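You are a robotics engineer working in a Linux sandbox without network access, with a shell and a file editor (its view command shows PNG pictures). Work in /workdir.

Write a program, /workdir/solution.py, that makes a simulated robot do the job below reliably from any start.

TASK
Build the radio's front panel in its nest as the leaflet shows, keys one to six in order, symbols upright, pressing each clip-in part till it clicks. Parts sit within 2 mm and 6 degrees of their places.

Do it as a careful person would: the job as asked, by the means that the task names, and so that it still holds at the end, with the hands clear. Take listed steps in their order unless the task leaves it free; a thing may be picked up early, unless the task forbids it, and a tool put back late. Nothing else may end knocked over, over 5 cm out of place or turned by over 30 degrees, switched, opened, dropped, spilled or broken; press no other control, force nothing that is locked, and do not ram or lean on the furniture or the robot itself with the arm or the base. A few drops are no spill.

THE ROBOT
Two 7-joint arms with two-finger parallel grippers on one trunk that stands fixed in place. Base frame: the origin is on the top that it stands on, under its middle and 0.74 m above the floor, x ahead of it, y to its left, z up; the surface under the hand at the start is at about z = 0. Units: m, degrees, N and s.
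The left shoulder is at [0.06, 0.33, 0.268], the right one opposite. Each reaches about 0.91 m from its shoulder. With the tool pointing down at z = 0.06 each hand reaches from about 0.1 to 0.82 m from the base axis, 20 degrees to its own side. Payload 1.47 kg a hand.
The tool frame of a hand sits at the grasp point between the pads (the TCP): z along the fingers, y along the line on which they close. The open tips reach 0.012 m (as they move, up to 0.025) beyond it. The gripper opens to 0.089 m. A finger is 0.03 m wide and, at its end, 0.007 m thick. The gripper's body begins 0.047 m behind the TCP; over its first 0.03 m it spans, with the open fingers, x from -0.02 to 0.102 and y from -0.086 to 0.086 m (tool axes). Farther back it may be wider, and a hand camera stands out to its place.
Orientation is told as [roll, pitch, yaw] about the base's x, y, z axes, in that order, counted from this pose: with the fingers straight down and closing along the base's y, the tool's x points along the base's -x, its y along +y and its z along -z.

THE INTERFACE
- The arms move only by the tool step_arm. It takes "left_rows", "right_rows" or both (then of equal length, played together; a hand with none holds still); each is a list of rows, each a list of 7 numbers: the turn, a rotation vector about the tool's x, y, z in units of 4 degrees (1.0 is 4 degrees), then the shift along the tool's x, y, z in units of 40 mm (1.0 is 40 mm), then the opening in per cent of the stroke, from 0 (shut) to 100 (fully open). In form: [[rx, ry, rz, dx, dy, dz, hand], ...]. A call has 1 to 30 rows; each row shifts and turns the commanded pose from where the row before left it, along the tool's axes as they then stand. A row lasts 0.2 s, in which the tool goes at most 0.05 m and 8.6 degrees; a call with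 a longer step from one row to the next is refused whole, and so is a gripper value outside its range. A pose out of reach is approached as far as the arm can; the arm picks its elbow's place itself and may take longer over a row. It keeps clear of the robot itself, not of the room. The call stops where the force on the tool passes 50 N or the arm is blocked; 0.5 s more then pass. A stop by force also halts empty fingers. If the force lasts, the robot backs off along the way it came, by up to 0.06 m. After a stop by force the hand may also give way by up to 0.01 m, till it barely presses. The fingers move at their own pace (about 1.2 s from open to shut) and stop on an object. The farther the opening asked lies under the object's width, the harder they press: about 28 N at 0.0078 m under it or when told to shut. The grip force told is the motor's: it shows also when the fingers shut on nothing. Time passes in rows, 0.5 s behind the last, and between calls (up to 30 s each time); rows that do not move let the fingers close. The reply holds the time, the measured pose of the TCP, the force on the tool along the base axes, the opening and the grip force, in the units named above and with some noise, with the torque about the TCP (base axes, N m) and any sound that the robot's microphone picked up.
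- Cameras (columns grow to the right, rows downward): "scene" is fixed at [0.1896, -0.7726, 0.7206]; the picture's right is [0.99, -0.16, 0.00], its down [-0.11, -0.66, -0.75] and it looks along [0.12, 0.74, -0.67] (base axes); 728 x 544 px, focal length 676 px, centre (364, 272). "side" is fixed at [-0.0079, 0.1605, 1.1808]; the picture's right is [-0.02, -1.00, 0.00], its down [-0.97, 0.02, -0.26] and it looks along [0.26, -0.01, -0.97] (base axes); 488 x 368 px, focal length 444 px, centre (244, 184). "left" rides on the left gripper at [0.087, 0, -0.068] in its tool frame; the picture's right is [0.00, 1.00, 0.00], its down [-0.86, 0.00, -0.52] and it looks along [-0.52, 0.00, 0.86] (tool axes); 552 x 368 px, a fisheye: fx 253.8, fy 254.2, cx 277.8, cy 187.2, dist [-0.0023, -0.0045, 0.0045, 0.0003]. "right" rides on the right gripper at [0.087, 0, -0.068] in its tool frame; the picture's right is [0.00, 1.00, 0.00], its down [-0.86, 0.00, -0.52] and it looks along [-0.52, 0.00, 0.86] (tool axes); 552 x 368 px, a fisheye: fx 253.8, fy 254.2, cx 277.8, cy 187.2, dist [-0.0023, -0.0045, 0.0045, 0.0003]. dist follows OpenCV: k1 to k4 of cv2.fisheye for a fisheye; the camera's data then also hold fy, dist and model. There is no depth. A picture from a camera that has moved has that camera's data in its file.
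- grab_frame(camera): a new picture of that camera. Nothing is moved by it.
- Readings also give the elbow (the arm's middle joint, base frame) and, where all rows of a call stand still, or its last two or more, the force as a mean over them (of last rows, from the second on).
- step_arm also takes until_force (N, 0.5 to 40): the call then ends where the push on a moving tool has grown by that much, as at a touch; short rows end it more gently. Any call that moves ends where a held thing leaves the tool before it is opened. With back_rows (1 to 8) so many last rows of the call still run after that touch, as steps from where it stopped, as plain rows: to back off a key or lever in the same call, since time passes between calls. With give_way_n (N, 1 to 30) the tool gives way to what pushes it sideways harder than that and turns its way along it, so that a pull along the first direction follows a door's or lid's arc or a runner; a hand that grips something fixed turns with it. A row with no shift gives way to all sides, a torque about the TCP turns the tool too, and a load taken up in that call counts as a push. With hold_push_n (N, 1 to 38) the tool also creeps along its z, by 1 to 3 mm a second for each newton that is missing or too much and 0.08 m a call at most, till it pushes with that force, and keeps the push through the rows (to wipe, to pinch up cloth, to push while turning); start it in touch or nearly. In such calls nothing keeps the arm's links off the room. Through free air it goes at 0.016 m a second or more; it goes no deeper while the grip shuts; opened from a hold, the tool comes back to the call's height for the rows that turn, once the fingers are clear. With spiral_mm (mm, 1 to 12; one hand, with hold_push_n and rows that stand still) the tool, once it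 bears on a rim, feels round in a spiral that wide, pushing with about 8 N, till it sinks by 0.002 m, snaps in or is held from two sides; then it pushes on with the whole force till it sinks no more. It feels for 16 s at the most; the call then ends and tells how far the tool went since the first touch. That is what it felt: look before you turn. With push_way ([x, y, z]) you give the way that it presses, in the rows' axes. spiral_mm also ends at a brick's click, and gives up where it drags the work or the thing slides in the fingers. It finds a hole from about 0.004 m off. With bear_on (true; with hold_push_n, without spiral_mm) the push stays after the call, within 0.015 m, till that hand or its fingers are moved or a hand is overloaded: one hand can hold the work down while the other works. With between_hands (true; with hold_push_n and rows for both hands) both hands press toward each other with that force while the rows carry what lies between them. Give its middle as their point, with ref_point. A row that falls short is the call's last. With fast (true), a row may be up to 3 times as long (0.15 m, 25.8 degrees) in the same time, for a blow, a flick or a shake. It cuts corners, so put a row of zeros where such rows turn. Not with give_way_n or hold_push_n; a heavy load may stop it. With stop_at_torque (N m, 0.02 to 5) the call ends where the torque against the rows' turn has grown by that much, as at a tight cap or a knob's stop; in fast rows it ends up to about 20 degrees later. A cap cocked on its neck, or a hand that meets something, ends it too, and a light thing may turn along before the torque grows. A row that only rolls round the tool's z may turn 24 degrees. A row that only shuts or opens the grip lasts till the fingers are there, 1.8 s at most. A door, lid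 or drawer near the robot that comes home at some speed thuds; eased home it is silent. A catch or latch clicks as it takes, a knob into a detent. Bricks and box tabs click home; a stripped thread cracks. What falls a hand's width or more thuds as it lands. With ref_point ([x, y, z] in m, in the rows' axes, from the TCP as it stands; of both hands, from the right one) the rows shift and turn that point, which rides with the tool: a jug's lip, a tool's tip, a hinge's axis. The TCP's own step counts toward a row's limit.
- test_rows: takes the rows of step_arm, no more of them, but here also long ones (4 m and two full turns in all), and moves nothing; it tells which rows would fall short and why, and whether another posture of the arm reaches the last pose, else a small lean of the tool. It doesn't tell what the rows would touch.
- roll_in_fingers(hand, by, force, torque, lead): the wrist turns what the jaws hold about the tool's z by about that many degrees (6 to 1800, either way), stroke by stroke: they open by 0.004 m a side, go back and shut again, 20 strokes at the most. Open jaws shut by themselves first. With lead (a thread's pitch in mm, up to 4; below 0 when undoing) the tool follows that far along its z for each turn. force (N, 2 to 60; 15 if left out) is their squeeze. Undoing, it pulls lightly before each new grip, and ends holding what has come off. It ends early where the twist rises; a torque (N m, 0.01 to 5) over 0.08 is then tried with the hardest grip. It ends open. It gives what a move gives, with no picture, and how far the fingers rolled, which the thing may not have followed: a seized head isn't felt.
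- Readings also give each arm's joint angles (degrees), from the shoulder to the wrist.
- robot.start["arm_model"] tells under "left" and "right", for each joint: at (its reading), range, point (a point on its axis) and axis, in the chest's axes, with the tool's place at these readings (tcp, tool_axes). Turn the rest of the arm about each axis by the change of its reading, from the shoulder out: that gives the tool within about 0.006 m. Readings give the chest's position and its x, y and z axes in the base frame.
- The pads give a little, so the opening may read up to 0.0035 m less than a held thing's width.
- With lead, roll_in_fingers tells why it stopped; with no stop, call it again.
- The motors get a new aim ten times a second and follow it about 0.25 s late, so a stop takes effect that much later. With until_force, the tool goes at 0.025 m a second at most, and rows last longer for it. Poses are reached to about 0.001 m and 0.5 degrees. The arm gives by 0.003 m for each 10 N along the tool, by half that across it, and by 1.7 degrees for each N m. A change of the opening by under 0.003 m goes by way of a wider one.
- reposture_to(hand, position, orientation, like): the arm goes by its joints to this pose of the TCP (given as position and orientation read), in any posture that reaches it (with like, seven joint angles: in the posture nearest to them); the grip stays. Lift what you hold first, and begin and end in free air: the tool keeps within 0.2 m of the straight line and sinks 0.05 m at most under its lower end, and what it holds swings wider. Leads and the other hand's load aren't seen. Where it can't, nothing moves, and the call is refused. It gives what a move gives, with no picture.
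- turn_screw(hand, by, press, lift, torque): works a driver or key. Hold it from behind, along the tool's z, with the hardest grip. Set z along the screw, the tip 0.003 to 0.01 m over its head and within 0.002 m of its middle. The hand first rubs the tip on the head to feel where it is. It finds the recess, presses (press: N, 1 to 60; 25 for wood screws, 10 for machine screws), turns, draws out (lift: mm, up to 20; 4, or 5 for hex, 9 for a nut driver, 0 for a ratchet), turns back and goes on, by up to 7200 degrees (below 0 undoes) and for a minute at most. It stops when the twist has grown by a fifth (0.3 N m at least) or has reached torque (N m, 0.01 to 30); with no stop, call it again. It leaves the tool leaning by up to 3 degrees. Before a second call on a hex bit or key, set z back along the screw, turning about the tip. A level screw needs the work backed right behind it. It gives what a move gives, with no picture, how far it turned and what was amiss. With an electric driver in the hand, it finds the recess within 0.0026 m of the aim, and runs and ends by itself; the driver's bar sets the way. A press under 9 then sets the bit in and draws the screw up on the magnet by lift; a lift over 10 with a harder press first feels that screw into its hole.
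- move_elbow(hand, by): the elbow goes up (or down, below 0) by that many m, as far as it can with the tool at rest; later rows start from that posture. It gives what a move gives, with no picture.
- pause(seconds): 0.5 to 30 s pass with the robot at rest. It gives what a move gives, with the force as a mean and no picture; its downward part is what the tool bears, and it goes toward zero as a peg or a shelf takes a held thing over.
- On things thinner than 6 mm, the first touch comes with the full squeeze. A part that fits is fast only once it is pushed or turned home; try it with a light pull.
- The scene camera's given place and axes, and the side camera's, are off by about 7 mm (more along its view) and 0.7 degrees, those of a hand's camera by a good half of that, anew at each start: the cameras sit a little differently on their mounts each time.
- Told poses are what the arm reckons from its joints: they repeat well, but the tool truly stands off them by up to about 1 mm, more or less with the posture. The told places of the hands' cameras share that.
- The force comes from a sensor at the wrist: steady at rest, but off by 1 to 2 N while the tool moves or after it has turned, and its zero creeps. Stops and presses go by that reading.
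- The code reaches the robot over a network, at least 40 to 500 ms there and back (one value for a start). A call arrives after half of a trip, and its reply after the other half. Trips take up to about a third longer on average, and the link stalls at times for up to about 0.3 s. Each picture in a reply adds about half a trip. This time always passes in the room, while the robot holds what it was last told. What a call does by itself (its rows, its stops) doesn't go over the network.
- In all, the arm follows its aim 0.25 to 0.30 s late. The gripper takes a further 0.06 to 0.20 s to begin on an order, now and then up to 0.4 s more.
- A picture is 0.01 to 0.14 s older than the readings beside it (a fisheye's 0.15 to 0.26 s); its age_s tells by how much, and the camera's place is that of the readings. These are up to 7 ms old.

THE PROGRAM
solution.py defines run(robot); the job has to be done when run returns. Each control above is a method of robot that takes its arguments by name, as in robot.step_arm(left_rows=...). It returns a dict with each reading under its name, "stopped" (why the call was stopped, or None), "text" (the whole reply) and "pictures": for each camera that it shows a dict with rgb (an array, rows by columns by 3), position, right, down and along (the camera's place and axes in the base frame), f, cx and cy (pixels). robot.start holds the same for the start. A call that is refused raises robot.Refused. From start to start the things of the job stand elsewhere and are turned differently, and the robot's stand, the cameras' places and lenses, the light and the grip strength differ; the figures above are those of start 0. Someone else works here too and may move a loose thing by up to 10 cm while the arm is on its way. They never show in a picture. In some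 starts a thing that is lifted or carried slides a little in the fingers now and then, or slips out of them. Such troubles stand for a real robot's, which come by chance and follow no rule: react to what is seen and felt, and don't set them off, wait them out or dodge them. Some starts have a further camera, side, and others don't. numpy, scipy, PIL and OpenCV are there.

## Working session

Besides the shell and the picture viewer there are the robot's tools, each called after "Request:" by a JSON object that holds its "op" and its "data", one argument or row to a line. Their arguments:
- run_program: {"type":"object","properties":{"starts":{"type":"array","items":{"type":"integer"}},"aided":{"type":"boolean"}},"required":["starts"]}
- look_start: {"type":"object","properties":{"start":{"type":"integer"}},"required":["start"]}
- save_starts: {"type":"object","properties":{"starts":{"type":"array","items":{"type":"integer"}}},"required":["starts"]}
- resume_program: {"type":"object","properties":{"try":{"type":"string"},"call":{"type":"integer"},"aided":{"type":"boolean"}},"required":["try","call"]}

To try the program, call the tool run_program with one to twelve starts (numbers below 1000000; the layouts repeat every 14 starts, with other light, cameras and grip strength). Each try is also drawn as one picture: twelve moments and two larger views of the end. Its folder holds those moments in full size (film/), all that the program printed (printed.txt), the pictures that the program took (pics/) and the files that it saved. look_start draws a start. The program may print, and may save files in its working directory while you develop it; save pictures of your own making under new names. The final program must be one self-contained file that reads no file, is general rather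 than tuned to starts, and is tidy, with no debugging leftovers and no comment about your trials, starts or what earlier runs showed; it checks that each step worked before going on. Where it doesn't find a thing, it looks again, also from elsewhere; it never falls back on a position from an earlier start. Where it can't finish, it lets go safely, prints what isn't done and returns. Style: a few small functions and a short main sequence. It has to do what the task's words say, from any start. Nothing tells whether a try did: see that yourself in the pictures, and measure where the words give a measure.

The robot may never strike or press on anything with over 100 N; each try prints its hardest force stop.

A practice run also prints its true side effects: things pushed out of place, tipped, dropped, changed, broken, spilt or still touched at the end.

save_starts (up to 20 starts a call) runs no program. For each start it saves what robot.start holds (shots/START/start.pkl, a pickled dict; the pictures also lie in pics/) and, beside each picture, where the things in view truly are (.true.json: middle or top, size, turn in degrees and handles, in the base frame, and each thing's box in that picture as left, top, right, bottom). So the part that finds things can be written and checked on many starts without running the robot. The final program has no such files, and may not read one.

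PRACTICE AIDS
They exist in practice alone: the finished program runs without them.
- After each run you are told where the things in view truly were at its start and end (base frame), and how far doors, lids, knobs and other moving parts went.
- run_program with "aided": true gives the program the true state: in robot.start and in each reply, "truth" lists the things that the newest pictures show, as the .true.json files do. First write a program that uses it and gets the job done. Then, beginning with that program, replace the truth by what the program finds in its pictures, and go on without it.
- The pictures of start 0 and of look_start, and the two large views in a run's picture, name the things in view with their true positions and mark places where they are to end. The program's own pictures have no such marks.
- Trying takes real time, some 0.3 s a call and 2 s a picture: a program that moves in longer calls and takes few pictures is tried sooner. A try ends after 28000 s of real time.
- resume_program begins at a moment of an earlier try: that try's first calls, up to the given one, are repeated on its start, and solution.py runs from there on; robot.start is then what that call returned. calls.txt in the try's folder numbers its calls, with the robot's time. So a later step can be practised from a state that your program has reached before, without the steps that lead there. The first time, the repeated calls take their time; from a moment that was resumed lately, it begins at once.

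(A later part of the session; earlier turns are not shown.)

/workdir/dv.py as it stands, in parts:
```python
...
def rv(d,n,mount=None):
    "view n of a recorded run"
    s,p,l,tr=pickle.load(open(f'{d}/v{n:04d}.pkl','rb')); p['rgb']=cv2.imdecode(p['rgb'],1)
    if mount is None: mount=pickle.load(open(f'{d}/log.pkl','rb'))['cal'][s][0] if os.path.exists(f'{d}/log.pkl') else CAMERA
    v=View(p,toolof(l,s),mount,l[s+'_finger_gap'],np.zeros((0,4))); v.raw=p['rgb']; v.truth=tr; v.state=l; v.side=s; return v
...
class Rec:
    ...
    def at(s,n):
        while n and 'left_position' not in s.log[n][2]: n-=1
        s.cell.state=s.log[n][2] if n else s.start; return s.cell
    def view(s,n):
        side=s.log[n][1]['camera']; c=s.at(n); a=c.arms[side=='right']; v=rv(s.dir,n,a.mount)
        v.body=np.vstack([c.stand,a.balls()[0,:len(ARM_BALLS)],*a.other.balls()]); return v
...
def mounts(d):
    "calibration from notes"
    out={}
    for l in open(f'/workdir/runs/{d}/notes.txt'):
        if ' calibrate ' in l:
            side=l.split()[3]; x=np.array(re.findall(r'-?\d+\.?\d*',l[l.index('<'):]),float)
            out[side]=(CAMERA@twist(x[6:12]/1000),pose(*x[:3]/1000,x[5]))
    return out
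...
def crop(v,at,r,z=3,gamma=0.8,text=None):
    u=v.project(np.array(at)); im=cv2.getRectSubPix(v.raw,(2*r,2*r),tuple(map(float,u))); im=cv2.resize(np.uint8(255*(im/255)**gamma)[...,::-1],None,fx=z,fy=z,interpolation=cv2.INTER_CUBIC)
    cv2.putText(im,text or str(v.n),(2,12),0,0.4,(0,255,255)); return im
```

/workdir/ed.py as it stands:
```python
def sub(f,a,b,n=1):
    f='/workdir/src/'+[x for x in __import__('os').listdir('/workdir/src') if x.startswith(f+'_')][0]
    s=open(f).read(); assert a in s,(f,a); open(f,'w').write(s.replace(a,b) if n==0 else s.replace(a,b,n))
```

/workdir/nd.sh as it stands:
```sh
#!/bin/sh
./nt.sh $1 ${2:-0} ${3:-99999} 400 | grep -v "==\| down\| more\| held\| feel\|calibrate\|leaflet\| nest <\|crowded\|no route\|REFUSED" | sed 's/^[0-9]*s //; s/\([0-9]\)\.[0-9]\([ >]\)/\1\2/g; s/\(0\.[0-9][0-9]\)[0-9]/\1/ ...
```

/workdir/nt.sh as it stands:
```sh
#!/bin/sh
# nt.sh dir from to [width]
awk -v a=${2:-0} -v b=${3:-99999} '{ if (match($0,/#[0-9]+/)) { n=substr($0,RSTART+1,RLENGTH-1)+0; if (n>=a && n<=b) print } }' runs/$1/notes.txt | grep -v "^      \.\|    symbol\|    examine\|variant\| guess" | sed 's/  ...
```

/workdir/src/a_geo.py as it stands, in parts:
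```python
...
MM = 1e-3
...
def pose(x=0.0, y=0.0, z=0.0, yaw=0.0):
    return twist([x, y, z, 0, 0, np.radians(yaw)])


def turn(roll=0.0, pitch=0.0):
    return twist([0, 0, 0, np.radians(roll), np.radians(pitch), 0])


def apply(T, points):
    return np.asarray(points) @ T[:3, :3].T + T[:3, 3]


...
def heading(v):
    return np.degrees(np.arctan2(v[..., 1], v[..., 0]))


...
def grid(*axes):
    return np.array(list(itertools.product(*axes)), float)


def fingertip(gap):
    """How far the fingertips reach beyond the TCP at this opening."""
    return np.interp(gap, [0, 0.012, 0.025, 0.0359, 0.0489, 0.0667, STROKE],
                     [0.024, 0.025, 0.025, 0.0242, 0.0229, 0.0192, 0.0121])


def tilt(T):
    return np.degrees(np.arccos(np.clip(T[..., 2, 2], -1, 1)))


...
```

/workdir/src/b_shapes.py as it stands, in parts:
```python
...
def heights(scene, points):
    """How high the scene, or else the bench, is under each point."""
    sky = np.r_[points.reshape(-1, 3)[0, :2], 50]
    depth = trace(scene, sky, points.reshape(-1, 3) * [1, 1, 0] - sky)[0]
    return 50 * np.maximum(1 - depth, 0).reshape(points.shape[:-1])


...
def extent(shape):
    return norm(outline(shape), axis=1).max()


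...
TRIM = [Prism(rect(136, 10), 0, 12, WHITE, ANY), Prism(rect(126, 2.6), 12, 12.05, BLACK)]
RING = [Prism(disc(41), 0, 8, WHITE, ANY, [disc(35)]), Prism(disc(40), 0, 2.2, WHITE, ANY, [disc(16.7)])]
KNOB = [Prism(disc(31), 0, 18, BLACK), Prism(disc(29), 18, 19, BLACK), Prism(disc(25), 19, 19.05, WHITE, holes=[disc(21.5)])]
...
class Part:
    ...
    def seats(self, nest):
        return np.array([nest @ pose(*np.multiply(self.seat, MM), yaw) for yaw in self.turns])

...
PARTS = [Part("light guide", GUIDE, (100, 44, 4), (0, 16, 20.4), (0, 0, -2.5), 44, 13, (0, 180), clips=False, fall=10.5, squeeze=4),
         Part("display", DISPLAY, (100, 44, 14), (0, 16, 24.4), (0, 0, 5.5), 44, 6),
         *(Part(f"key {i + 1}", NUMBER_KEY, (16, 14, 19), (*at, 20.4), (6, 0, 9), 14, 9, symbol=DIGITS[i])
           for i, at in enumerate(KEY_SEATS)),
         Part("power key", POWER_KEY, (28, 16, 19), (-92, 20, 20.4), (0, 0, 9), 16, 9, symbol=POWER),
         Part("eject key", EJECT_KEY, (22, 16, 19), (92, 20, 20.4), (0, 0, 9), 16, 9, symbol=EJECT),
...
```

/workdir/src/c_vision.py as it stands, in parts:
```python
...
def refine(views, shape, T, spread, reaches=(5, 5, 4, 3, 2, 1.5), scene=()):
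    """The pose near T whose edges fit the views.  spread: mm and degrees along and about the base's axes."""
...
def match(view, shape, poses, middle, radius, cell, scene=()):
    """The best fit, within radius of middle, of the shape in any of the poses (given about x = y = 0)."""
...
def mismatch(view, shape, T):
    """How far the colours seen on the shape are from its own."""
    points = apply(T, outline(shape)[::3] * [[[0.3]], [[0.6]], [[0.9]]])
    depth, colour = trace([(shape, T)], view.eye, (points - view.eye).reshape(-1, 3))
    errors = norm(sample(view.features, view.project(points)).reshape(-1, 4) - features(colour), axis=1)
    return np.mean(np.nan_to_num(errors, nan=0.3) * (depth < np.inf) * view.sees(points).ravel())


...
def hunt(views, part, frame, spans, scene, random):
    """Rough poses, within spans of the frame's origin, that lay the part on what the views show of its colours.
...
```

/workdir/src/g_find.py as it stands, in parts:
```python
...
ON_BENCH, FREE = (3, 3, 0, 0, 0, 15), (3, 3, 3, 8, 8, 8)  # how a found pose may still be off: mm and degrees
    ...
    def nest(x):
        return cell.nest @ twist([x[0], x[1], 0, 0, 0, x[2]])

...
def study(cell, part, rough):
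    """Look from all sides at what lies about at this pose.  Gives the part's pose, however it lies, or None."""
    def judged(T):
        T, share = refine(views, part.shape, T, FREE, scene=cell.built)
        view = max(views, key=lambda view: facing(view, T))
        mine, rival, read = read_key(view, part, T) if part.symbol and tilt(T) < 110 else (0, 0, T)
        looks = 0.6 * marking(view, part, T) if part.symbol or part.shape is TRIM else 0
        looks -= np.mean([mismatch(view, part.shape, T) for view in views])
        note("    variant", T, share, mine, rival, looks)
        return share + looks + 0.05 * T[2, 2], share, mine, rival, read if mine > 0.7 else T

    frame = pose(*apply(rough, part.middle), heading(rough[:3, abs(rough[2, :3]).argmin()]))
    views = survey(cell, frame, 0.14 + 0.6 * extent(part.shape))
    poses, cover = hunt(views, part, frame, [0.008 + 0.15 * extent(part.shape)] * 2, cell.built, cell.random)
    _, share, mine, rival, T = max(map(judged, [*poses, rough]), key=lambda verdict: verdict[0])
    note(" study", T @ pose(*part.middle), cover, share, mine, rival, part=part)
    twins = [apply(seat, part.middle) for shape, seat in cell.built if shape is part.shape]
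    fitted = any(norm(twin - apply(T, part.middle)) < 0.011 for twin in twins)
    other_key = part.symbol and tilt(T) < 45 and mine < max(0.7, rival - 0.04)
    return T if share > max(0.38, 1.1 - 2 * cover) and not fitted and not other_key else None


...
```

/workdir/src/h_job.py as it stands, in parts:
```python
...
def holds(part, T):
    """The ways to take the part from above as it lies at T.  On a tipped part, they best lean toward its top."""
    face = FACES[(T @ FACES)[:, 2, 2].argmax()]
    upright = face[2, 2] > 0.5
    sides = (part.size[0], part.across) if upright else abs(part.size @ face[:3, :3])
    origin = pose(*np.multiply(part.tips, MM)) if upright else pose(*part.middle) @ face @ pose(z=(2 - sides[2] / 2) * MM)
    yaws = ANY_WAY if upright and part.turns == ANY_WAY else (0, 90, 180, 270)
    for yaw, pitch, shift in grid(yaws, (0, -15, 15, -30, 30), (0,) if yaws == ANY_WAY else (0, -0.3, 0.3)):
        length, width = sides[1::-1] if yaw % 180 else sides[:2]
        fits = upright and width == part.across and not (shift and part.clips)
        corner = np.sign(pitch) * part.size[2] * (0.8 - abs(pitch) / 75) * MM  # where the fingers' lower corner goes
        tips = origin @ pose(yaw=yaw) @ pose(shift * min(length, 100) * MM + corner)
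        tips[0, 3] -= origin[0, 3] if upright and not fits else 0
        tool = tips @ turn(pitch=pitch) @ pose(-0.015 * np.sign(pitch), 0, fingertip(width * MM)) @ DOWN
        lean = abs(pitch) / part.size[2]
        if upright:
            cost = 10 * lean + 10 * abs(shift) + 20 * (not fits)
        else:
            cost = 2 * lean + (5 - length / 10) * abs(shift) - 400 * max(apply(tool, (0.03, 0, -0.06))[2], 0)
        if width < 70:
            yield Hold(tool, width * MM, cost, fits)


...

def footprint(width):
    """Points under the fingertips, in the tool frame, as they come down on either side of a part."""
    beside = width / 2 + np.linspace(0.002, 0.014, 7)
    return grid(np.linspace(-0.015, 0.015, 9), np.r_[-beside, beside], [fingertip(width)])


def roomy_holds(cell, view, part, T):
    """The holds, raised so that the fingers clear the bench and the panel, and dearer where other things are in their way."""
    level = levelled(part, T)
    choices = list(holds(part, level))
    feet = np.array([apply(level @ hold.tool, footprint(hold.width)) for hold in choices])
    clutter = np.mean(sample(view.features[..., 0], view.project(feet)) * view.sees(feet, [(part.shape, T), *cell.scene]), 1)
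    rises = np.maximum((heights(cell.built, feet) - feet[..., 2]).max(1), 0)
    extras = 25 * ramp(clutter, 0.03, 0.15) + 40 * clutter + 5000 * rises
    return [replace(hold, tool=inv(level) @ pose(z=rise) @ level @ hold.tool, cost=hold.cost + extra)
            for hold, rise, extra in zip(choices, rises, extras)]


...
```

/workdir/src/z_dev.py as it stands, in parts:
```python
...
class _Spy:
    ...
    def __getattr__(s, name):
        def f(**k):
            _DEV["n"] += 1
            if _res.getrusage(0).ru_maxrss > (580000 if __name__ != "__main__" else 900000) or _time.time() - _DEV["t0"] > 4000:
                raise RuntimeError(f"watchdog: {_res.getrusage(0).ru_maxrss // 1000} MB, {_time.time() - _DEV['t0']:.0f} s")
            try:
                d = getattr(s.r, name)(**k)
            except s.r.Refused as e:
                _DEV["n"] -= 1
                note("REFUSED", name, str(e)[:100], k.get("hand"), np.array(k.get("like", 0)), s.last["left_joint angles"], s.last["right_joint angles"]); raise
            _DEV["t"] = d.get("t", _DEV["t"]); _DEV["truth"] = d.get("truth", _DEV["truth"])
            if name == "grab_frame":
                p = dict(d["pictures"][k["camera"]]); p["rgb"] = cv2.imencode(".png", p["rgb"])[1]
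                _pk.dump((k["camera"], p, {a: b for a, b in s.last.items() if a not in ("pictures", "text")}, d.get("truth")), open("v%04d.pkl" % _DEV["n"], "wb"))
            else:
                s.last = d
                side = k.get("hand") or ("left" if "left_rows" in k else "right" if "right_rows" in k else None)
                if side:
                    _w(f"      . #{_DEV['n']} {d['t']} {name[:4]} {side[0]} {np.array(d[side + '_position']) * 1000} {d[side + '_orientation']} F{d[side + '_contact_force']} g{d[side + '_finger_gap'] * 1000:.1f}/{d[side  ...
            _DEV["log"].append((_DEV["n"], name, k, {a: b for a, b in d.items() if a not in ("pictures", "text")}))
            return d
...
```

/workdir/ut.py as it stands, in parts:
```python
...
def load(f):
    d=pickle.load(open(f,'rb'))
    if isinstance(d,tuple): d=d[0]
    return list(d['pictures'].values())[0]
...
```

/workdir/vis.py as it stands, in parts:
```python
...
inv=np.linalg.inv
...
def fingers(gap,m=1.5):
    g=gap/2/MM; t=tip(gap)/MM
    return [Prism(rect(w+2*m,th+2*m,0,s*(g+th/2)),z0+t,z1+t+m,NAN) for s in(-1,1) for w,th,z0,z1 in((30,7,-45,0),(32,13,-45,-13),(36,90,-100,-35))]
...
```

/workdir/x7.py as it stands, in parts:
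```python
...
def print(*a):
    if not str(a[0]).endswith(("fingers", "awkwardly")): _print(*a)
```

View /workdir/v/a.png

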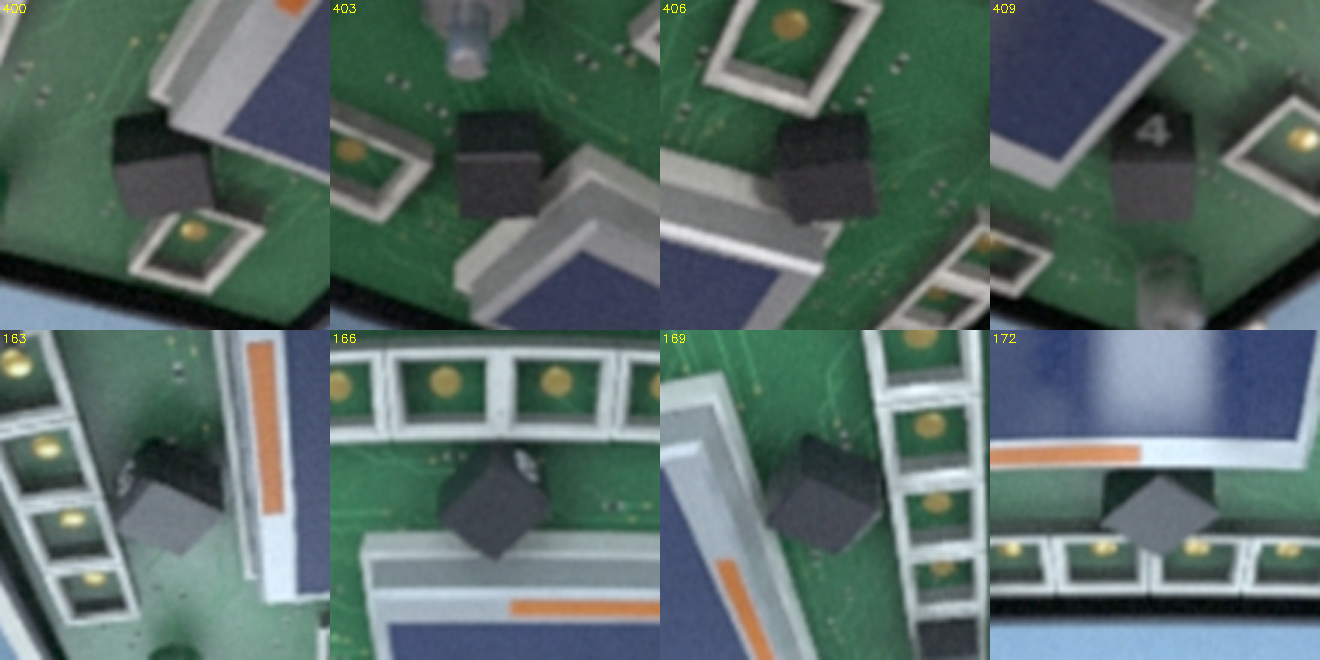

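```bash
cd /workdir && cat > t23.py <<'E'
from dv import *
R=Rec('030_start246'); c=R.at(418); a=c.arms[1]
c.built+= [(p.shape,p.seats(c.nest)[0]) for p in PARTS[:5]]
print(inv(c.nest)@a.nest, apply(inv(c.nest),a.nest[:3,3])*1000)
T=inv(a.nest)@a.tool; g=a.gap
for side in (-1,1):
  for th,near in ((0,0),(7,0),(15,13)):
    print(side,th,near,[apply(T,(x,side*(g/2+th*MM),fingertip(g)-near*MM))*1000 for x in (-.015,.015)])
E
python3 t23.py; cat src/d_kin.py | head -40
```

```text
[[ 1.    0.01  0.    0.  ]
 [-0.01  1.    0.   -0.  ]
 [ 0.    0.    1.    0.  ]
 [ 0.    0.    0.    1.  ]] [ 0.16 -0.85  0.  ]
-1 0 0 [array([ 70.71, -24.51,  48.68]), array([55.89, -3.8 , 32.83])]
-1 7 0 [array([ 65.02, -28.58,  48.69]), array([50.19, -7.87, 32.84])]
-1 15 13 [array([ 54.53, -27.64,  59.74]), array([39.7 , -6.93, 43.89])]
1 0 0 [array([91.87, -9.4 , 48.65]), array([77.04, 11.31, 32.79])]
1 7 0 [array([97.56, -5.33, 48.63]), array([82.74, 15.38, 32.78])]
1 15 13 [array([100.09,   4.92,  59.66]), array([85.26, 25.63, 43.81])]
# ---------------------------------------------------------------- the robot's body

# Balls that cover the left arm in the SQUARE posture: link, place from the shoulder, radius.
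SQUARE = np.array([0.0, 0, 0, 90, 0, 90, 0])
ARM_BALLS = np.array([
    (1, 0, -40, 0, 52), (1, 0, -75, 0, 55), (1, 0, -80, 60, 48), (1, 0, -70, 120, 50), (1, 0, -10, 125, 50),
    (1, 0, 0, 180, 48), (2, 0, 25, 215, 66), (2, 15, 75, 250, 46), (2, 52, 85, 293, 50), (3, 52, 30, 293, 48),
    (3, 60, -10, 300, 68), (3, 100, 0, 345, 48), (3, 150, 0, 370, 46), (4, 205, 0, 370, 44),
    (4, 255, 10, 370, 42), (4, 300, 45, 370, 34), (4, 345, 65, 370, 36), (4, 395, 55, 370, 45),
    (5, 395, 0, 370, 48), (5, 435, 0, 370, 48), (5, 471, 0, 365, 48), (5, 471, 0, 320, 42), (5, 471, 0, 280, 42)])
HAND_BALLS = [(0, 0, -120, 40), (0, 0, -90, 38), (0, 25, -70, 30), (0, -25, -70, 30), (-38, 0, -100, 27),
              (93, 0, -81, 22), (65, 0, -108, 14)]
TRUNK_BALLS = ([(0, 0, z, 52) for z in (5, 35)] + [(x, 0, 100, 36) for x in range(-85, 0, 27)]
               + [(x, y, 92, 17) for x in (18, 38, 58) for y in (-12, 12)]
               + [(-8 - 7.2 * i, 0, 110 + 33 * i, 28) for i in range(20)])


def hand_balls(gap):
    """Balls that cover a hand, in the tool frame."""
    y, z = gap / 2 / MM, fingertip(gap) / MM
    finger = [(x, y + 3.5, z - 4, 4) for x in (-12, -6, 0, 6, 12)]
    finger += [(x, y + 7, z - up, 8) for x in (-9, 0, 9) for up in (20, 33)]
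    finger += [(0, y + 20, z - 52, 20), (0, 0.8 * y + 30, z - 72, 22)]
    return np.vstack([HAND_BALLS, finger, np.multiply(finger, [1, -1, 1, 1])]) * MM


def ball_gaps(moving, fixed):
    """Each moving ball's least distance from the fixed ones."""
    fixed = fixed.reshape(-1, 4)
    gaps = (cdist(moving[..., :3].reshape(-1, 3), fixed[:, :3]) - fixed[:, 3]).min(1)
    return gaps.reshape(moving.shape[:-1]) - moving[..., 3]


class Chain:
    """The kinematics of one arm.  The methods take many postures (rows of joint angles) at once."""

    def __init__(self, start, side):
        model = start["arm_model"][side]
        chest, self.tool = pose(*start["chest position"]), pose(*model["tcp"])
        chest[:3, :3], self.tool[:3, :3] = np.transpose(start["chest axes"]), np.transpose(model["tool_axes"])
```

```bash
cd /workdir && ./nd.sh 030_start245 645 860 170 | grep -v "guess\|examine\|variant" | head -40; echo; ./nd.sh 030_start246 1185 1305 170 | grep -v "guess\|examine\|variant" | head -20;  ./nd.sh 030_start249 1075 1150 170 | grep -v "guess\|examine\|variant" | head -20
```

```text
#645 done T[276 167 52] 106 47 T[255 266 48] 73 0
#678 close <379 -214 0|0 0 -1> 0.45 0.14 1 0 T[276 167 52] 106 47 T[255 266 48] 73 0
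#681 close <381 -169 0|0 0 7> 0.45 0.19 1 0 T[276 167 52] 106 47 T[255 266 48] 73 0
#681 !! it is not to be seen T[276 167 52] 106 47 T[255 266 48] 73 0
#693 nest search <285 166 48|23 21 -130> 0.45 T[276 167 52] 106 47 T[255 266 48] 73 0
#705 study <278 173 58|-84 3 -45> 0.37 0.29 0 0 T[276 167 52] 106 47 T[255 266 48] 73 0
#749 close <384 -213 0|0 0 -2> 0.47 0.20 1 0 T[276 167 52] 106 47 T[255 266 48] 73 0
#749 !! it is not to be seen T[276 167 52] 106 47 T[255 266 48] 73 0
#764 nest search <284 167 49|-35 3 93> 0.44 T[276 167 52] 106 47 T[255 266 48] 73 0
#776 study <282 166 48|-15 -0 95> 0.37 0.17 0 0 T[276 167 52] 106 47 T[255 266 48] 73 0
#776 nest search <275 112 53|90 0 -178> 0.08 T[276 167 52] 106 47 T[255 266 48] 73 0
#830 close <378 -168 0|0 0 -1> 0.43 0.14 1 0 T[276 167 52] 106 47 T[255 266 48] 73 0
#833 close <381 -209 0|0 0 -1> 0.45 0.20 1 0 T[276 167 52] 106 47 T[255 266 48] 73 0
#833 !! it is not to be seen T[276 167 52] 106 47 T[255 266 48] 73 0
#847 nest search <284 167 49|-156 23 -130> 0.45 T[276 167 52] 106 47 T[255 266 48] 73 0
#859 study <277 166 50|0 -18 172> 0.34 0.23 0 0 T[276 167 52] 106 47 T[255 266 48] 73 0
#859 nest search <274 218 55|-108 88 -6> 0.07 T[276 167 52] 106 47 T[255 266 48] 73 0
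#859 nest search <282 117 52|89 -0 -84> 0.05 T[276 167 52] 106 47 T[255 266 48] 73 0

#1185 done T[ 239 -130 48] 1 17 T[ 204 -127 48] -121 0
#1207 close <195 -294 0|0 0 -4> 0.51 0.41 1 0 T[ 239 -130 48] 1 17 T[ 204 -127 48] -121 0
#1207 !! it is not to be seen T[ 239 -130 48] 1 17 T[ 204 -127 48] -121 0
#1220 nest search <242 -130 49|50 86 80> 0.22 T[ 239 -130 48] 1 17 T[ 204 -127 48] -121 0
#1232 study <239 -130 46|171 -86 -59> 0.21 0.48 0 0 T[ 239 -130 48] 1 17 T[ 204 -127 48] -121 0
#1299 close <197 -296 0|0 0 -4> 0.51 0.37 1 0 T[ 239 -130 48] 1 17 T[ 204 -127 48] -121 0
#1302 close <598 -341 0|0 0 -9> 0.42 0.32 1 0 T[ 239 -130 48] 1 17 T[ 204 -127 48] -121 0
#1305 close <630 -376 0|0 0 4> 0.44 0.35 1 0 T[ 239 -130 48] 1 17 T[ 204 -127 48] -121 0
#1305 !! it is not to be seen T[ 239 -130 48] 1 17 T[ 204 -127 48] -121 0
#1075 done T[255 266 38] 155 0 T[255 74 38] 169 0
#1078 close <157 -86 0|0 0 -2> 0.91 0.70 1 0 T[146 37 10] -94 0 T[158 -86 10] -113 0
#1083 hover <157 -86 9|0 0 -0> 0.78 right <0 0 32 | 0 0 180> 0.00 True T[146 37 10] -94 0 T[158 -86 10] -113 0
#1089 DROP 0.54 0.20 <52 -65 152|-179 -0 109>
#1091 !! it is not in the fingers T[146 37 10] -94 0 T[237 150 43] 108 150
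#1107 nest search <232 148 42|-114 -3 -85> 0.67 T[146 37 10] -94 0 T[237 150 43] 108 150
#1119 study <233 149 40|-135 84 -140> 0.64 0.42 0 0 T[146 37 10] -94 0 T[237 150 43] 108 150
#1126 hover <232 148 40|-135 84 -138> 0.33 right <-22 -0 10 | -0 60 180> 11.954 False T[146 37 10] -94 0 T[237 150 43] 108 150
#1129 !! it has been moved T[146 37 10] -94 0 T[237 150 43] 108 150
#1141 nest search <233 150 43|173 -66 10> 0.68 T[146 37 10] -94 0 T[237 150 43] 108 150
```

```bash
cd /workdir && cat > t23.py <<'E'
from dv import *
ims=[]
for d,ns,at in (('030_start245',(696,699,702,705),(0.276,0.167,0.052)),('030_start246',(1223,1226,1229,1232),(0.239,-0.130,0.048)),('030_start249',(1110,1113,1116,1119),(0.237,0.150,0.043))):
    R=Rec(d); row=[]
    for n in ns:
        n=min(R.pics,key=lambda p:abs(p-n)); v=R.view(n); v.n=n; row.append(crop(v,at,50,3,0.6))
    ims.append(np.hstack(row)); print(apply(inv(R.cell.nest),at)*1000)
cv2.imwrite('v/a.png',np.vstack(ims))
E
python3 t23.py
```

```text
[  2.4  -11.19  52.  ]
[-69.24  -9.97  48.  ]
[ 20.18 -50.22  43.  ]
```

View /workdir/v/a.png

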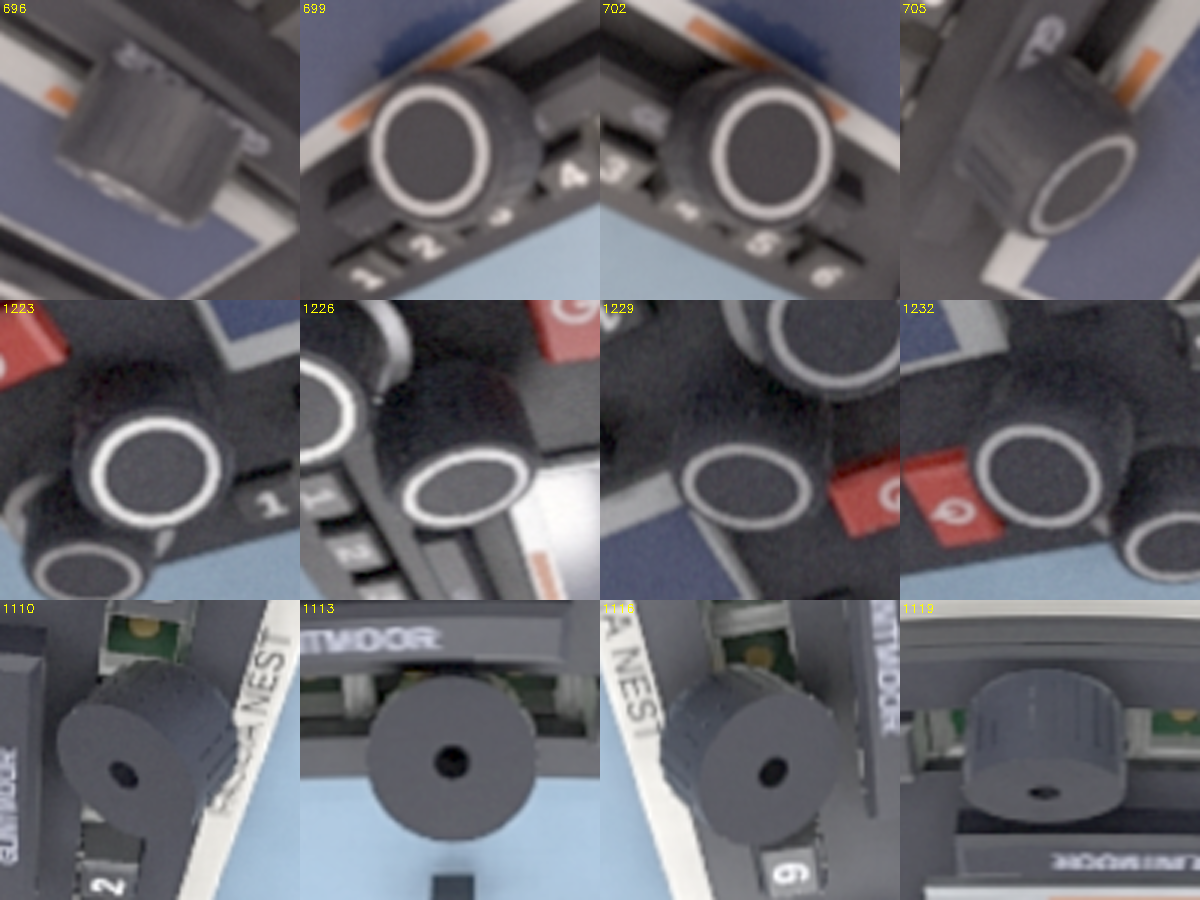

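```bash
cd /workdir && cat t22.py | head -50; nproc; free -m | head -2; python3 - <<'E'
import pickle
s,p,l,tr=pickle.load(open('runs/030_start245/v0705.pkl','rb')); print([t for t in tr if 'knob' in t['name']][:1])
E
```

```text
from dv import *
R=Rec('027_start205'); c=R.at(98); part=PARTS[1]
def pv(f):
    j=json.load(open(f+'.json')); j['rgb']=cv2.imread(f+'.png')[...,::-1].copy()
    C=pose(*j['position']); C[:3,:3]=np.transpose([j['right'],j['down'],j['along']])
    a=c.arms[f.endswith('right')]
    return View(j,C@inv(CAMERA),a.mount,0.054,c.stand)
fs=sorted(glob.glob('runs/026_start205/pics/*.png'))
ims=[]
for f in fs[26:29]:
    v=pv(f[:-4]); v.n=f[-13:]; ims.append(v.raw[...,::-1]); print(f, v.eye)
    c.map.add(v,c.scene)
    for at,view in c.map.hints(part.shape,part.poses(0.005,False)): print(at, glance(c,view,part,at)[1])
cv2.imwrite('v/a.png',np.hstack(ims))
2
               total        used        free      shared  buff/cache   available
Mem:            3984         362        3475          13         398        3622
[{'name': 'silver knob ring', 'centre': [0.255, 0.074, 0.038], 'size': [0.041, 0.041, 0.008], 'yaw': 133.0, 'tilt': 0, 'foot_top_z': [0.034, 0.042]}]
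```

```bash
cd /workdir && cat > st.py <<'E'
"replay recorded studies of parts lying on the nest"
from dv import *
def cases(pattern):
    for d in sorted(glob.glob(f'/workdir/runs/{pattern}')):
        if not os.path.exists(d+'/log.pkl'): continue
        built=[]; cur=None; rough=None
        for l in open(d+'/notes.txt'):
            if l.startswith('      .'): continue
            m=re.match(r'\d+s #(\d+) +(.*)',l)
            if not m: continue
            n,t=int(m[1]),m[2]
            if t.startswith('== '): cur=next(p for p in PARTS if p.name==t[3:].strip())
            elif t.startswith('done'): built.append(cur)
            elif t.startswith(('nest search','close')):
                x=np.array(re.findall(r'-?\d+\.?\d*',t[t.index('<'):t.index('>')]),float)
                rough=pose(*x[:3]/1000); rough[:3,:3]=Rotation.from_euler('xyz',x[3:],degrees=True).as_matrix()
                on=t.startswith('nest')
                if on: rough=rough@pose(*-cur.middle)
            elif t.startswith('study'):
                tr=[np.array(re.findall(r'-?\d+\.?\d*',s),float) for s in t.split('TRUE')[1:]]
                mid=apply(rough,cur.middle)*1000
                tr=min(tr,key=lambda a:norm(a[:3]-mid)) if tr else None
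                yield d,n,cur,list(built),rough,on,tr,t.split('TRUE')[0]
_R={}
def load(d,n,built):
    if d not in _R: _R.clear(); _R[d]=Rec(d)
    R=_R[d]; c=R.at(n); c.built=c.built[:2]+[(p.shape,p.seats(c.nest)[0]) for p in built]
    return c,[R.view(p) for p in [p for p in R.pics if p<=n][-4:]]
if __name__=='__main__':
    for pat in ('02[2-48]*','030*'):
        for d,n,part,built,rough,on,tr,txt in cases(pat):
            if on and part.shape in (KNOB,TRIM,RING): print(d[-12:],n,part.name,txt[6:70],tr)
E
python3 st.py | cut -c1-170
```

```text
028_start211 547 left ring <200.5 -125.1 41.5 | 2.5 7.6 -172.2> 0.563 0.932 0 0   [ 200. -125.   41.  105.    8.]
028_start215 863 left ring <212.3 26.6 30.4 | 14.9 -81.8 -114.7> 0.713 0.225 0 0   [ 255.  266.   38. -172.    0.]
028_start215 1084 left ring <255.6 266.4 38.6 | -2.7 -0.4 -14.5> 0.763 0.775 0 0   [ 255.  266.   38. -172.    0.]
028_start216 1100 left knob <284.1 -237.9 55.1 | -93.2 -4.6 -51.2> 0.252 0.335 0 0   [ 233. -286.   10.  106.    0.]
028_start220 589 right ring <314.1 164.5 44.1 | -4.1 1.6 99.8> 0.739 0.770 0 0   [314. 165.  42. 123.   0.]
028_start220 750 right knob <330.3 67.4 43.0 | 86.3 1.8 -161.1> 0.248 0.400 0 0   [329.  64.  44.   0.   0.]
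028_start220 822 right knob <329.6 64.4 43.7 | -1.7 -1.5 -77.2> 0.262 0.735 0 0   [329.  64.  44.   0.   0.]
028_start222 966 left knob <303.3 168.3 48.2 | 1.6 -0.3 -139.9> 0.848 0.629 0 0   [ 303.  168.   48. -108.    0.]
030_start238 520 slot trim <326.1 143.8 43.2 | 87.1 -0.2 -96.3> 0.733 0.845 0 0   [326. 143.  44.  83.  87.]
030_start238 654 left knob <189.9 184.9 9.6 | -1.4 -1.2 69.2> 0.839 0.745 0 0   [191. 184.  10. -21.   0.]
030_start240 356 slot trim <327.4 179.0 44.7 | 61.5 0.1 -90.1> 0.639 0.920 0 0   [327. 180.  42. -90.  45.]
030_start240 390 slot trim <330.5 180.5 43.7 | -23.7 -0.2 89.8> 0.674 0.681 0 0   [327. 180.  42. -90.  45.]
030_start240 426 slot trim <327.0 180.4 40.7 | -111.7 -0.1 -90.1> 0.710 0.876 0 0   [327. 180.  42. -90.  55.]
030_start240 588 left ring <269.2 237.1 39.2 | -2.5 -0.1 87.0> 0.827 0.769 0 0   [ 270.  237.   38. -150.    0.]
030_start240 622 left ring <269.6 237.7 39.0 | -2.7 0.6 8.6> 0.833 0.809 0 0   [ 270.  237.   38. -150.    0.]
030_start240 747 left knob <278.8 254.1 45.0 | -132.0 85.5 26.6> 0.336 0.576 0 0   [282. 253.  49.  -3.  23.]
030_start240 784 left knob <278.2 254.6 54.7 | -159.1 80.4 167.2> 0.314 0.523 0 0   [282. 253.  49.  -3.  23.]
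030_start240 819 left knob <281.5 252.7 48.8 | 16.5 18.4 19.6> 0.297 0.700 0 0   [282. 253.  49.  -3.  23.]
030_start242 560 left ring <255.5 265.6 38.9 | 0.4 -1.1 61.5> 0.622 0.846 0 0   [255. 266.  38. -18.   0.]
030_start242 622 right ring <262.5 105.3 41.4 | 176.1 -6.7 -172.8> 0.829 0.881 0 0   [ 262.  106.   41. -170.  172.]
030_start245 615 left knob <282.8 167.2 52.6 | -101.0 3.5 -78.0> 0.395 0.216 0 0   [276. 167.  52. 106.  47.]
030_start245 705 right knob <278.0 173.0 58.5 | -84.6 3.8 -45.3> 0.379 0.291 0 0   [276. 167.  52. 106.  47.]
030_start245 776 right knob <282.6 166.8 48.8 | -15.3 -0.5 95.2> 0.375 0.175 0 0   [276. 167.  52. 106.  47.]
030_start245 859 right knob <277.5 166.2 50.6 | 0.5 -18.1 172.7> 0.344 0.236 0 0   [276. 167.  52. 106.  47.]
030_start245 929 right knob <279.4 167.0 44.9 | 167.9 -3.5 168.7> 0.350 0.362 0 0   [276. 167.  52. 106.  47.]
030_start245 941 right knob <271.3 116.5 44.2 | 92.9 0.6 168.5> 0.054 0.241 0 0   [276. 167.  52. 106.  47.]
030_start245 1017 right knob <277.3 166.7 45.8 | -177.2 8.1 31.8> 0.371 0.410 0 0   [276. 167.  52. 106.  47.]
030_start245 1051 right knob <280.4 165.5 53.4 | 12.5 -71.9 -32.0> 0.421 0.243 0 0   [276. 167.  52. 106.  47.]
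030_start246 967 slot trim <312.5 -164.0 44.9 | 10.9 -0.0 -34.0> 0.604 0.862 0 0   [ 311. -165.   44.  -34.    0.]
030_start246 1100 right ring <285.9 -161.3 46.6 | 7.8 0.3 136.5> 0.751 0.720 0 0   [ 286. -161.   46.  -19.   10.]
030_start246 1155 left knob <228.5 -135.7 51.9 | -83.3 -3.6 -98.3> 0.306 0.425 0 0   [ 235. -132.   48.    1.   21.]
030_start246 1232 right knob <239.8 -130.1 46.0 | 171.5 -86.7 -59.8> 0.219 0.481 0 0   [ 239. -130.   48.    1.   17.]
030_start249 1010 slot trim <240.1 170.5 46.4 | 22.9 -1.5 88.4> 0.243 0.368 0 0   [438. 191.   6. 101.   0.]
030_start249 1119 left knob <233.6 149.6 40.2 | -135.9 84.6 -140.4> 0.644 0.423 0 0   [237. 150.  43. 108. 150.]
030_start249 1153 left knob <231.4 150.8 39.0 | 173.1 -79.3 7.8> 0.633 0.372 0 0   [237. 150.  43. 108. 150.]
030_start249 1165 left knob <240.5 149.2 45.2 | 168.4 -3.0 -83.9> 0.412 0.541 0 0   [237. 150.  43. 108. 150.]
030_start249 1200 left knob <231.3 150.5 39.0 | 178.3 -79.6 2.7> 0.637 0.350 0 0   [237. 150.  43. 108. 150.]
030_start249 1212 left knob <250.9 149.1 51.8 | -26.3 12.2 90.1> 0.413 0.194 0 0   [237. 150.  43. 108. 150.]
```

```bash
cd /workdir && cat > t24.py <<'E'
from st import *
rng=np.random.default_rng(1)
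sel={('028_start220',750),('030_start240',747),('030_start245',615),('030_start245',705),('030_start246',1155),('030_start246',1232),('030_start249',1119),('028_start216',1100)}
for pat in ('028*','030*'):
  for d,n,part,built,rough,on,tr,txt in cases(pat):
    if (d[-12:],n) not in sel: continue
    c,views=load(d,n,built)
    def judged(T,reaches=(5,5,4,3,2,1.5),free=FREE):
        T,share=refine(views,part.shape,T,free,reaches,scene=c.built)
        looks=-np.mean([mismatch(v,part.shape,T) for v in views])
        return share+looks+0.05*T[2,2],share,T
    frame = pose(*apply(rough, part.middle), heading(rough[:3, abs(rough[2, :3]).argmin()]))
    poses,cover=hunt(views,part,frame,[0.008+0.15*extent(part.shape)]*2,c.built,c.random)
    mid=apply(poses[0],part.middle); t0=time.time()
    out=[judged(pose(*mid,yaw)@turn(pitch=p)@pose(*-part.middle),(8,8,6,4,3,2,1.5),(3,3,3,20,20,20)) for p,k in ((0,1),(30,6),(60,8),(90,10),(120,8),(150,6),(180,1)) for yaw in np.arange(k)*360/k]
    out.sort(key=lambda o:-o[0])
    print(d[-12:],n,tr,'cover %.2f'%cover,mid*1000,'%.0fs'%(time.time()-t0))
    for o in out[:4]: print('     %.2f %.2f'%o[:2],apply(o[2],part.middle)*1000,'%.0f'%tilt(o[2]))
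E
python3 t24.py
```

```text
028_start216 1100 [ 233. -286.   10.  106.    0.] cover 0.25 [ 282.18 -237.25   54.54] 28s
     0.26 0.49 [ 286.76 -235.92   57.52] 144
     0.25 0.48 [ 286.82 -235.64   57.63] 145
     0.23 0.43 [ 289.39 -235.31   59.57] 137
     0.21 0.48 [ 283.7  -230.67   53.93] 157
028_start220 750 [329.  64.  44.   0.   0.] cover 0.26 [327.11  66.52  48.61] 35s
     0.68 0.74 [329.48  64.39  43.7 ] 2
     0.68 0.74 [329.47  64.38  43.71] 2
     0.67 0.74 [329.5   64.37  43.69] 2
     0.67 0.74 [329.46  64.37  43.71] 2
030_start240 747 [282. 253.  49.  -3.  23.] cover 0.34 [275.5  253.03  50.4 ] 26s
     0.65 0.71 [281.83 252.96  48.39] 23
     0.65 0.71 [281.84 252.97  48.35] 23
     0.64 0.71 [281.83 252.95  48.36] 23
     0.54 0.69 [278.2  252.57  48.72] 114
030_start245 615 [276. 167.  52. 106.  47.] cover 0.41 [282.32 166.03  52.37] 37s
     0.65 0.68 [275.98 166.63  52.17] 51
     0.62 0.66 [275.98 166.64  52.18] 51
     0.56 0.61 [275.94 166.66  51.77] 50
     0.53 0.57 [276.02 166.57  51.77] 50
030_start245 705 [276. 167.  52. 106.  47.] cover 0.39 [279.93 167.66  54.31] 39s
     0.57 0.61 [275.81 166.64  51.97] 52
     0.56 0.61 [275.81 166.61  51.94] 52
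     0.55 0.59 [275.83 166.63  51.78] 52
     0.53 0.58 [275.97 166.73  51.64] 50
030_start246 1155 [ 235. -132.   48.    1.   21.] cover 0.31 [ 230.29 -130.49   53.16] 35s
     0.59 0.65 [ 235.11 -132.37   48.65] 20
     0.58 0.63 [ 235.17 -132.25   48.76] 20
     0.57 0.63 [ 235.15 -132.24   48.73] 19
     0.56 0.62 [ 235.19 -132.24   48.74] 19
030_start246 1232 [ 239. -130.   48.    1.   17.] cover 0.22 [ 242.48 -131.67   48.84] 37s
     0.58 0.62 [ 239.57 -129.95   48.02] 16
     0.56 0.61 [ 239.56 -129.97   48.03] 16
     0.56 0.60 [ 239.56 -129.98   48.03] 17
     0.55 0.59 [ 239.56 -130.01   48.02] 16
030_start249 1119 [237. 150.  43. 108. 150.] cover 0.64 [230.83 152.22  41.16] 33s
     0.55 0.60 [235.94 149.93  41.82] 159
     0.52 0.57 [235.81 150.02  41.8 ] 157
     0.47 0.53 [234.89 150.04  41.12] 169
     0.46 0.48 [233.74 149.65  40.72] 100
```

```bash
cd /workdir && ./nd.sh 030_start240 426 552 150 | grep -v "guess\|examine" | head -70; ./nd.sh 030_start238 505 560 150 | grep -v "guess\|examine\|variant"
```

```text
#426 study <327 180 40|-111 -0 -90> 0.71 0.87 0 0 T[327 180 42] -90 55
#433 hover <327 178 40|-111 -0 -90> 0.84 left <0 -25 4 | 90 0 0> 15.020 False T[327 180 42] -90 55
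#437 room 0.00 <-30 0 31|0 0 180>
#447 !! it lies awkwardly T[125 156 5] -178 90
#450 close <124 155 0|0 0 2> 0.82 0.41 1 0 T[125 156 5] -178 90
#462 study <124 156 4|-178 0 -177> 0.69 0.76 0 0 T[125 156 5] -178 90
#466 hover <123 155 4|-178 0 -177> 0.57 left <-34 -0 -19 | 180 30 0> 3.094 False T[125 156 5] -178 90
#470 room 0.02 <30 0 31|0 0 0>
#475 taker <0 0 1|0 -0 0>
#488 !! it lies awkwardly T[309 -63 5] -45 90
#491 close <310 -63 0|0 0 135> 0.86 0.40 1 0 T[309 -63 5] -45 90
#503 study <308 -62 4|88 -0 135> 0.66 0.78 0 0 T[309 -63 5] -45 90
#507 hover <307 -61 4|88 -0 134> 0.87 right <-0 22 6 | -90 0 0> -1.387 False T[309 -63 5] -45 90
#511 room -0.00 <30 -0 31|0 0 180>
#519 !! it lies awkwardly T[ 130 -105 5] -90 90
#522 close <129 -111 0|0 0 90> 0.89 0.55 1 0 T[ 130 -105 5] -90 90
#534 study <129 -104 4|-94 -0 -89> 0.65 0.80 0 0 T[ 130 -105 5] -90 90
#538 hover <129 -104 4|-94 -0 -89> 0.82 right <0 -25 6 | -90 0 165> 0.59 False T[ 130 -105 5] -90 90
#542 room 0.00 <-30 0 31|0 0 0>
#550 !! it lies awkwardly T[310 -27 11] -90 90
#550 !! skip fingers T[310 -27 11] -90 90
#550 !! skip fingers T[310 -27 11] -90 90
#550 !! skip fingers T[310 -27 11] -90 90
#550 !! skip fingers T[310 -27 11] -90 90
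#550 !! skip fingers T[310 -27 11] -90 90
#506 nest search <326 142 45|-178 -1 -96> 0.65 T[326 143 44] 83 87
#520 study <326 143 43|87 -0 -96> 0.73 0.84 0 0 T[326 143 44] 83 87
#527 hover <326 144 43|87 -0 -96> 0.92 right <30 22 6 | -90 0 0> -4.980 False T[326 143 44] 83 87
#531 room 0.02 <-30 0 31|0 0 0>
#535 taker <-0 0 0|-0 0 -0>
#548 !! it lies awkwardly T[129 -64 6] 0 0
#551 close <129 -64 0|0 0 -0> 0.94 0.89 1 0 T[129 -64 6] 0 0
```

```bash
cd /workdir && cp -r src src_bak_1440 && python3 - <<'E'
from ed import sub
sub('h','''    """Points under the fingertips, in the tool frame, as they come down on either side of a part."""
    beside = width / 2 + np.linspace(0.002, 0.014, 7)
    return grid(np.linspace(-0.015, 0.015, 9), np.r_[-beside, beside], [fingertip(width)])
''','''    """Points in the tool frame that the fingers take up, this far behind their tips, on either side of a part."""
    beside = width / 2 + np.linspace(0.002, 0.014 + 0.4 * behind, 7)
    return grid(np.linspace(-0.015, 0.015, 9), np.r_[-beside, beside], [fingertip(width) - behind])
''')
sub('h','def footprint(width):','def footprint(width, behind):')
sub('h','''    feet = np.array([apply(level @ hold.tool, footprint(hold.width)) for hold in choices])
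''','''    fingers = np.array([[apply(level @ hold.tool, footprint(hold.width, behind)) for hold in choices]
                        for behind in (0, 0.006, 0.012, 0.02)])
    feet = fingers[0]
''')
sub('h','rises = np.maximum((heights(cell.built, feet) - feet[..., 2]).max(1), 0)','rises = np.max([heights(cell.built, layer) - layer[..., 2] for layer in fingers], (0, 2), initial=0)')
sub('h','min(length, 100)','np.clip(length, 30, 130)')
sub('g','''    _, share, mine, rival, T = max(map(judged''','''    if part.shape is KNOB and cell.mislaid:  # black on black, its colours don't show how it leans
        poses = [pose(*apply(poses[0], part.middle), yaw) @ turn(pitch=pitch) @ pose(*-part.middle)
                 for yaw, pitch in grid(range(0, 360, 60), (15, 50, 90, 150))]
    _, share, mine, rival, T = max(map(judged''')
sub('g','1.1 - 2 * cover','1 - 2 * cover')
E
cat > t24.py <<'E'
from st import *
import dv
def note(tag,*a,**k):
    if tag==' study': print('      ',a[0][:3,3]*1000,'%.0f'%tilt(a[0]),'cover %.2f share %.2f'%a[1:3],end=' ')
dv.note=note
for pat in sys.argv[1:]:
  for d,n,part,built,rough,on,tr,txt in cases(pat):
    if not on or part.shape is not KNOB: continue
    c,views=load(d,n,built); c.mislaid=True; dv.survey=lambda *a: views; t0=time.time()
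    print(d[-3:],n,tr,end=''); T=study(c,part,rough); print(T is not None,'%.0fs'%(time.time()-t0))
E
(python3 t24.py '028*' '030_start240' '030_start246' 030_start238 > /tmp/o1 & python3 t24.py 030_start245 030_start249 > /tmp/o2; wait; cat /tmp/o1 /tmp/o2)
```

```text
216 1100 [ 233. -286.   10.  106.    0.]       [ 287.22 -236.59   57.29] 143 cover 0.25 share 0.50 True 17s
220 750 [329.  64.  44.   0.   0.]       [329.48  64.38  43.71] 2 cover 0.26 share 0.74 True 18s
220 822 [329.  64.  44.   0.   0.]       [329.53  64.38  43.67] 3 cover 0.25 share 0.74 True 20s
222 966 [ 303.  168.   48. -108.    0.]       [303.31 168.25  48.2 ] 2 cover 0.85 share 0.64 True 19s
240 747 [282. 253.  49.  -3.  23.]       [279.8  252.37  48.47] 147 cover 0.34 share 0.64 True 19s
240 784 [282. 253.  49.  -3.  23.]       [281.32 252.63  48.83] 25 cover 0.32 share 0.69 True 20s
240 819 [282. 253.  49.  -3.  23.]       [281.07 252.73  47.86] 157 cover 0.36 share 0.88 True 22s
246 1155 [ 235. -132.   48.    1.   21.]       [ 234.26 -133.28   47.53] 152 cover 0.31 share 0.69 True 23s
246 1232 [ 239. -130.   48.    1.   17.]       [ 239.56 -129.96   48.02] 16 cover 0.22 share 0.61 True 24s
238 654 [191. 184.  10. -21.   0.]       [189.96 184.92   9.63] 2 cover 0.84 share 0.75 True 23s
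245 615 [276. 167.  52. 106.  47.]       [276.01 166.67  52.24] 51 cover 0.41 share 0.68 True 18s
245 705 [276. 167.  52. 106.  47.]       [275.86 166.65  52.02] 52 cover 0.39 share 0.65 True 22s
245 776 [276. 167.  52. 106.  47.]       [282.35 166.88  44.21] 136 cover 0.37 share 0.37 False 22s
245 859 [276. 167.  52. 106.  47.]       [276.03 166.36  52.07] 51 cover 0.34 share 0.61 True 21s
245 929 [276. 167.  52. 106.  47.]       [276.   166.1   51.95] 51 cover 0.34 share 0.54 True 22s
245 941 [276. 167.  52. 106.  47.]       [270.47 118.73  47.43] 142 cover 0.05 share 0.34 False 24s
245 1017 [276. 167.  52. 106.  47.]       [282.14 166.91  43.71] 155 cover 0.37 share 0.37 False 25s
245 1051 [276. 167.  52. 106.  47.]       [275.95 166.11  52.18] 51 cover 0.39 share 0.55 True 24s
249 1119 [237. 150.  43. 108. 150.]       [234.77 150.44  42.35] 142 cover 0.64 share 0.50 True 20s
249 1153 [237. 150.  43. 108. 150.]       [235.05 148.74  41.29] 150 cover 0.63 share 0.54 True 20s
249 1165 [237. 150.  43. 108. 150.]       [240.16 149.5   45.33] 150 cover 0.41 share 0.63 True 20s
249 1200 [237. 150.  43. 108. 150.]       [231.04 149.35  37.56] 159 cover 0.65 share 0.47 True 18s
249 1212 [237. 150.  43. 108. 150.]       [241.9  149.71  49.1 ] 132 cover 0.39 share 0.51 True 19s
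```

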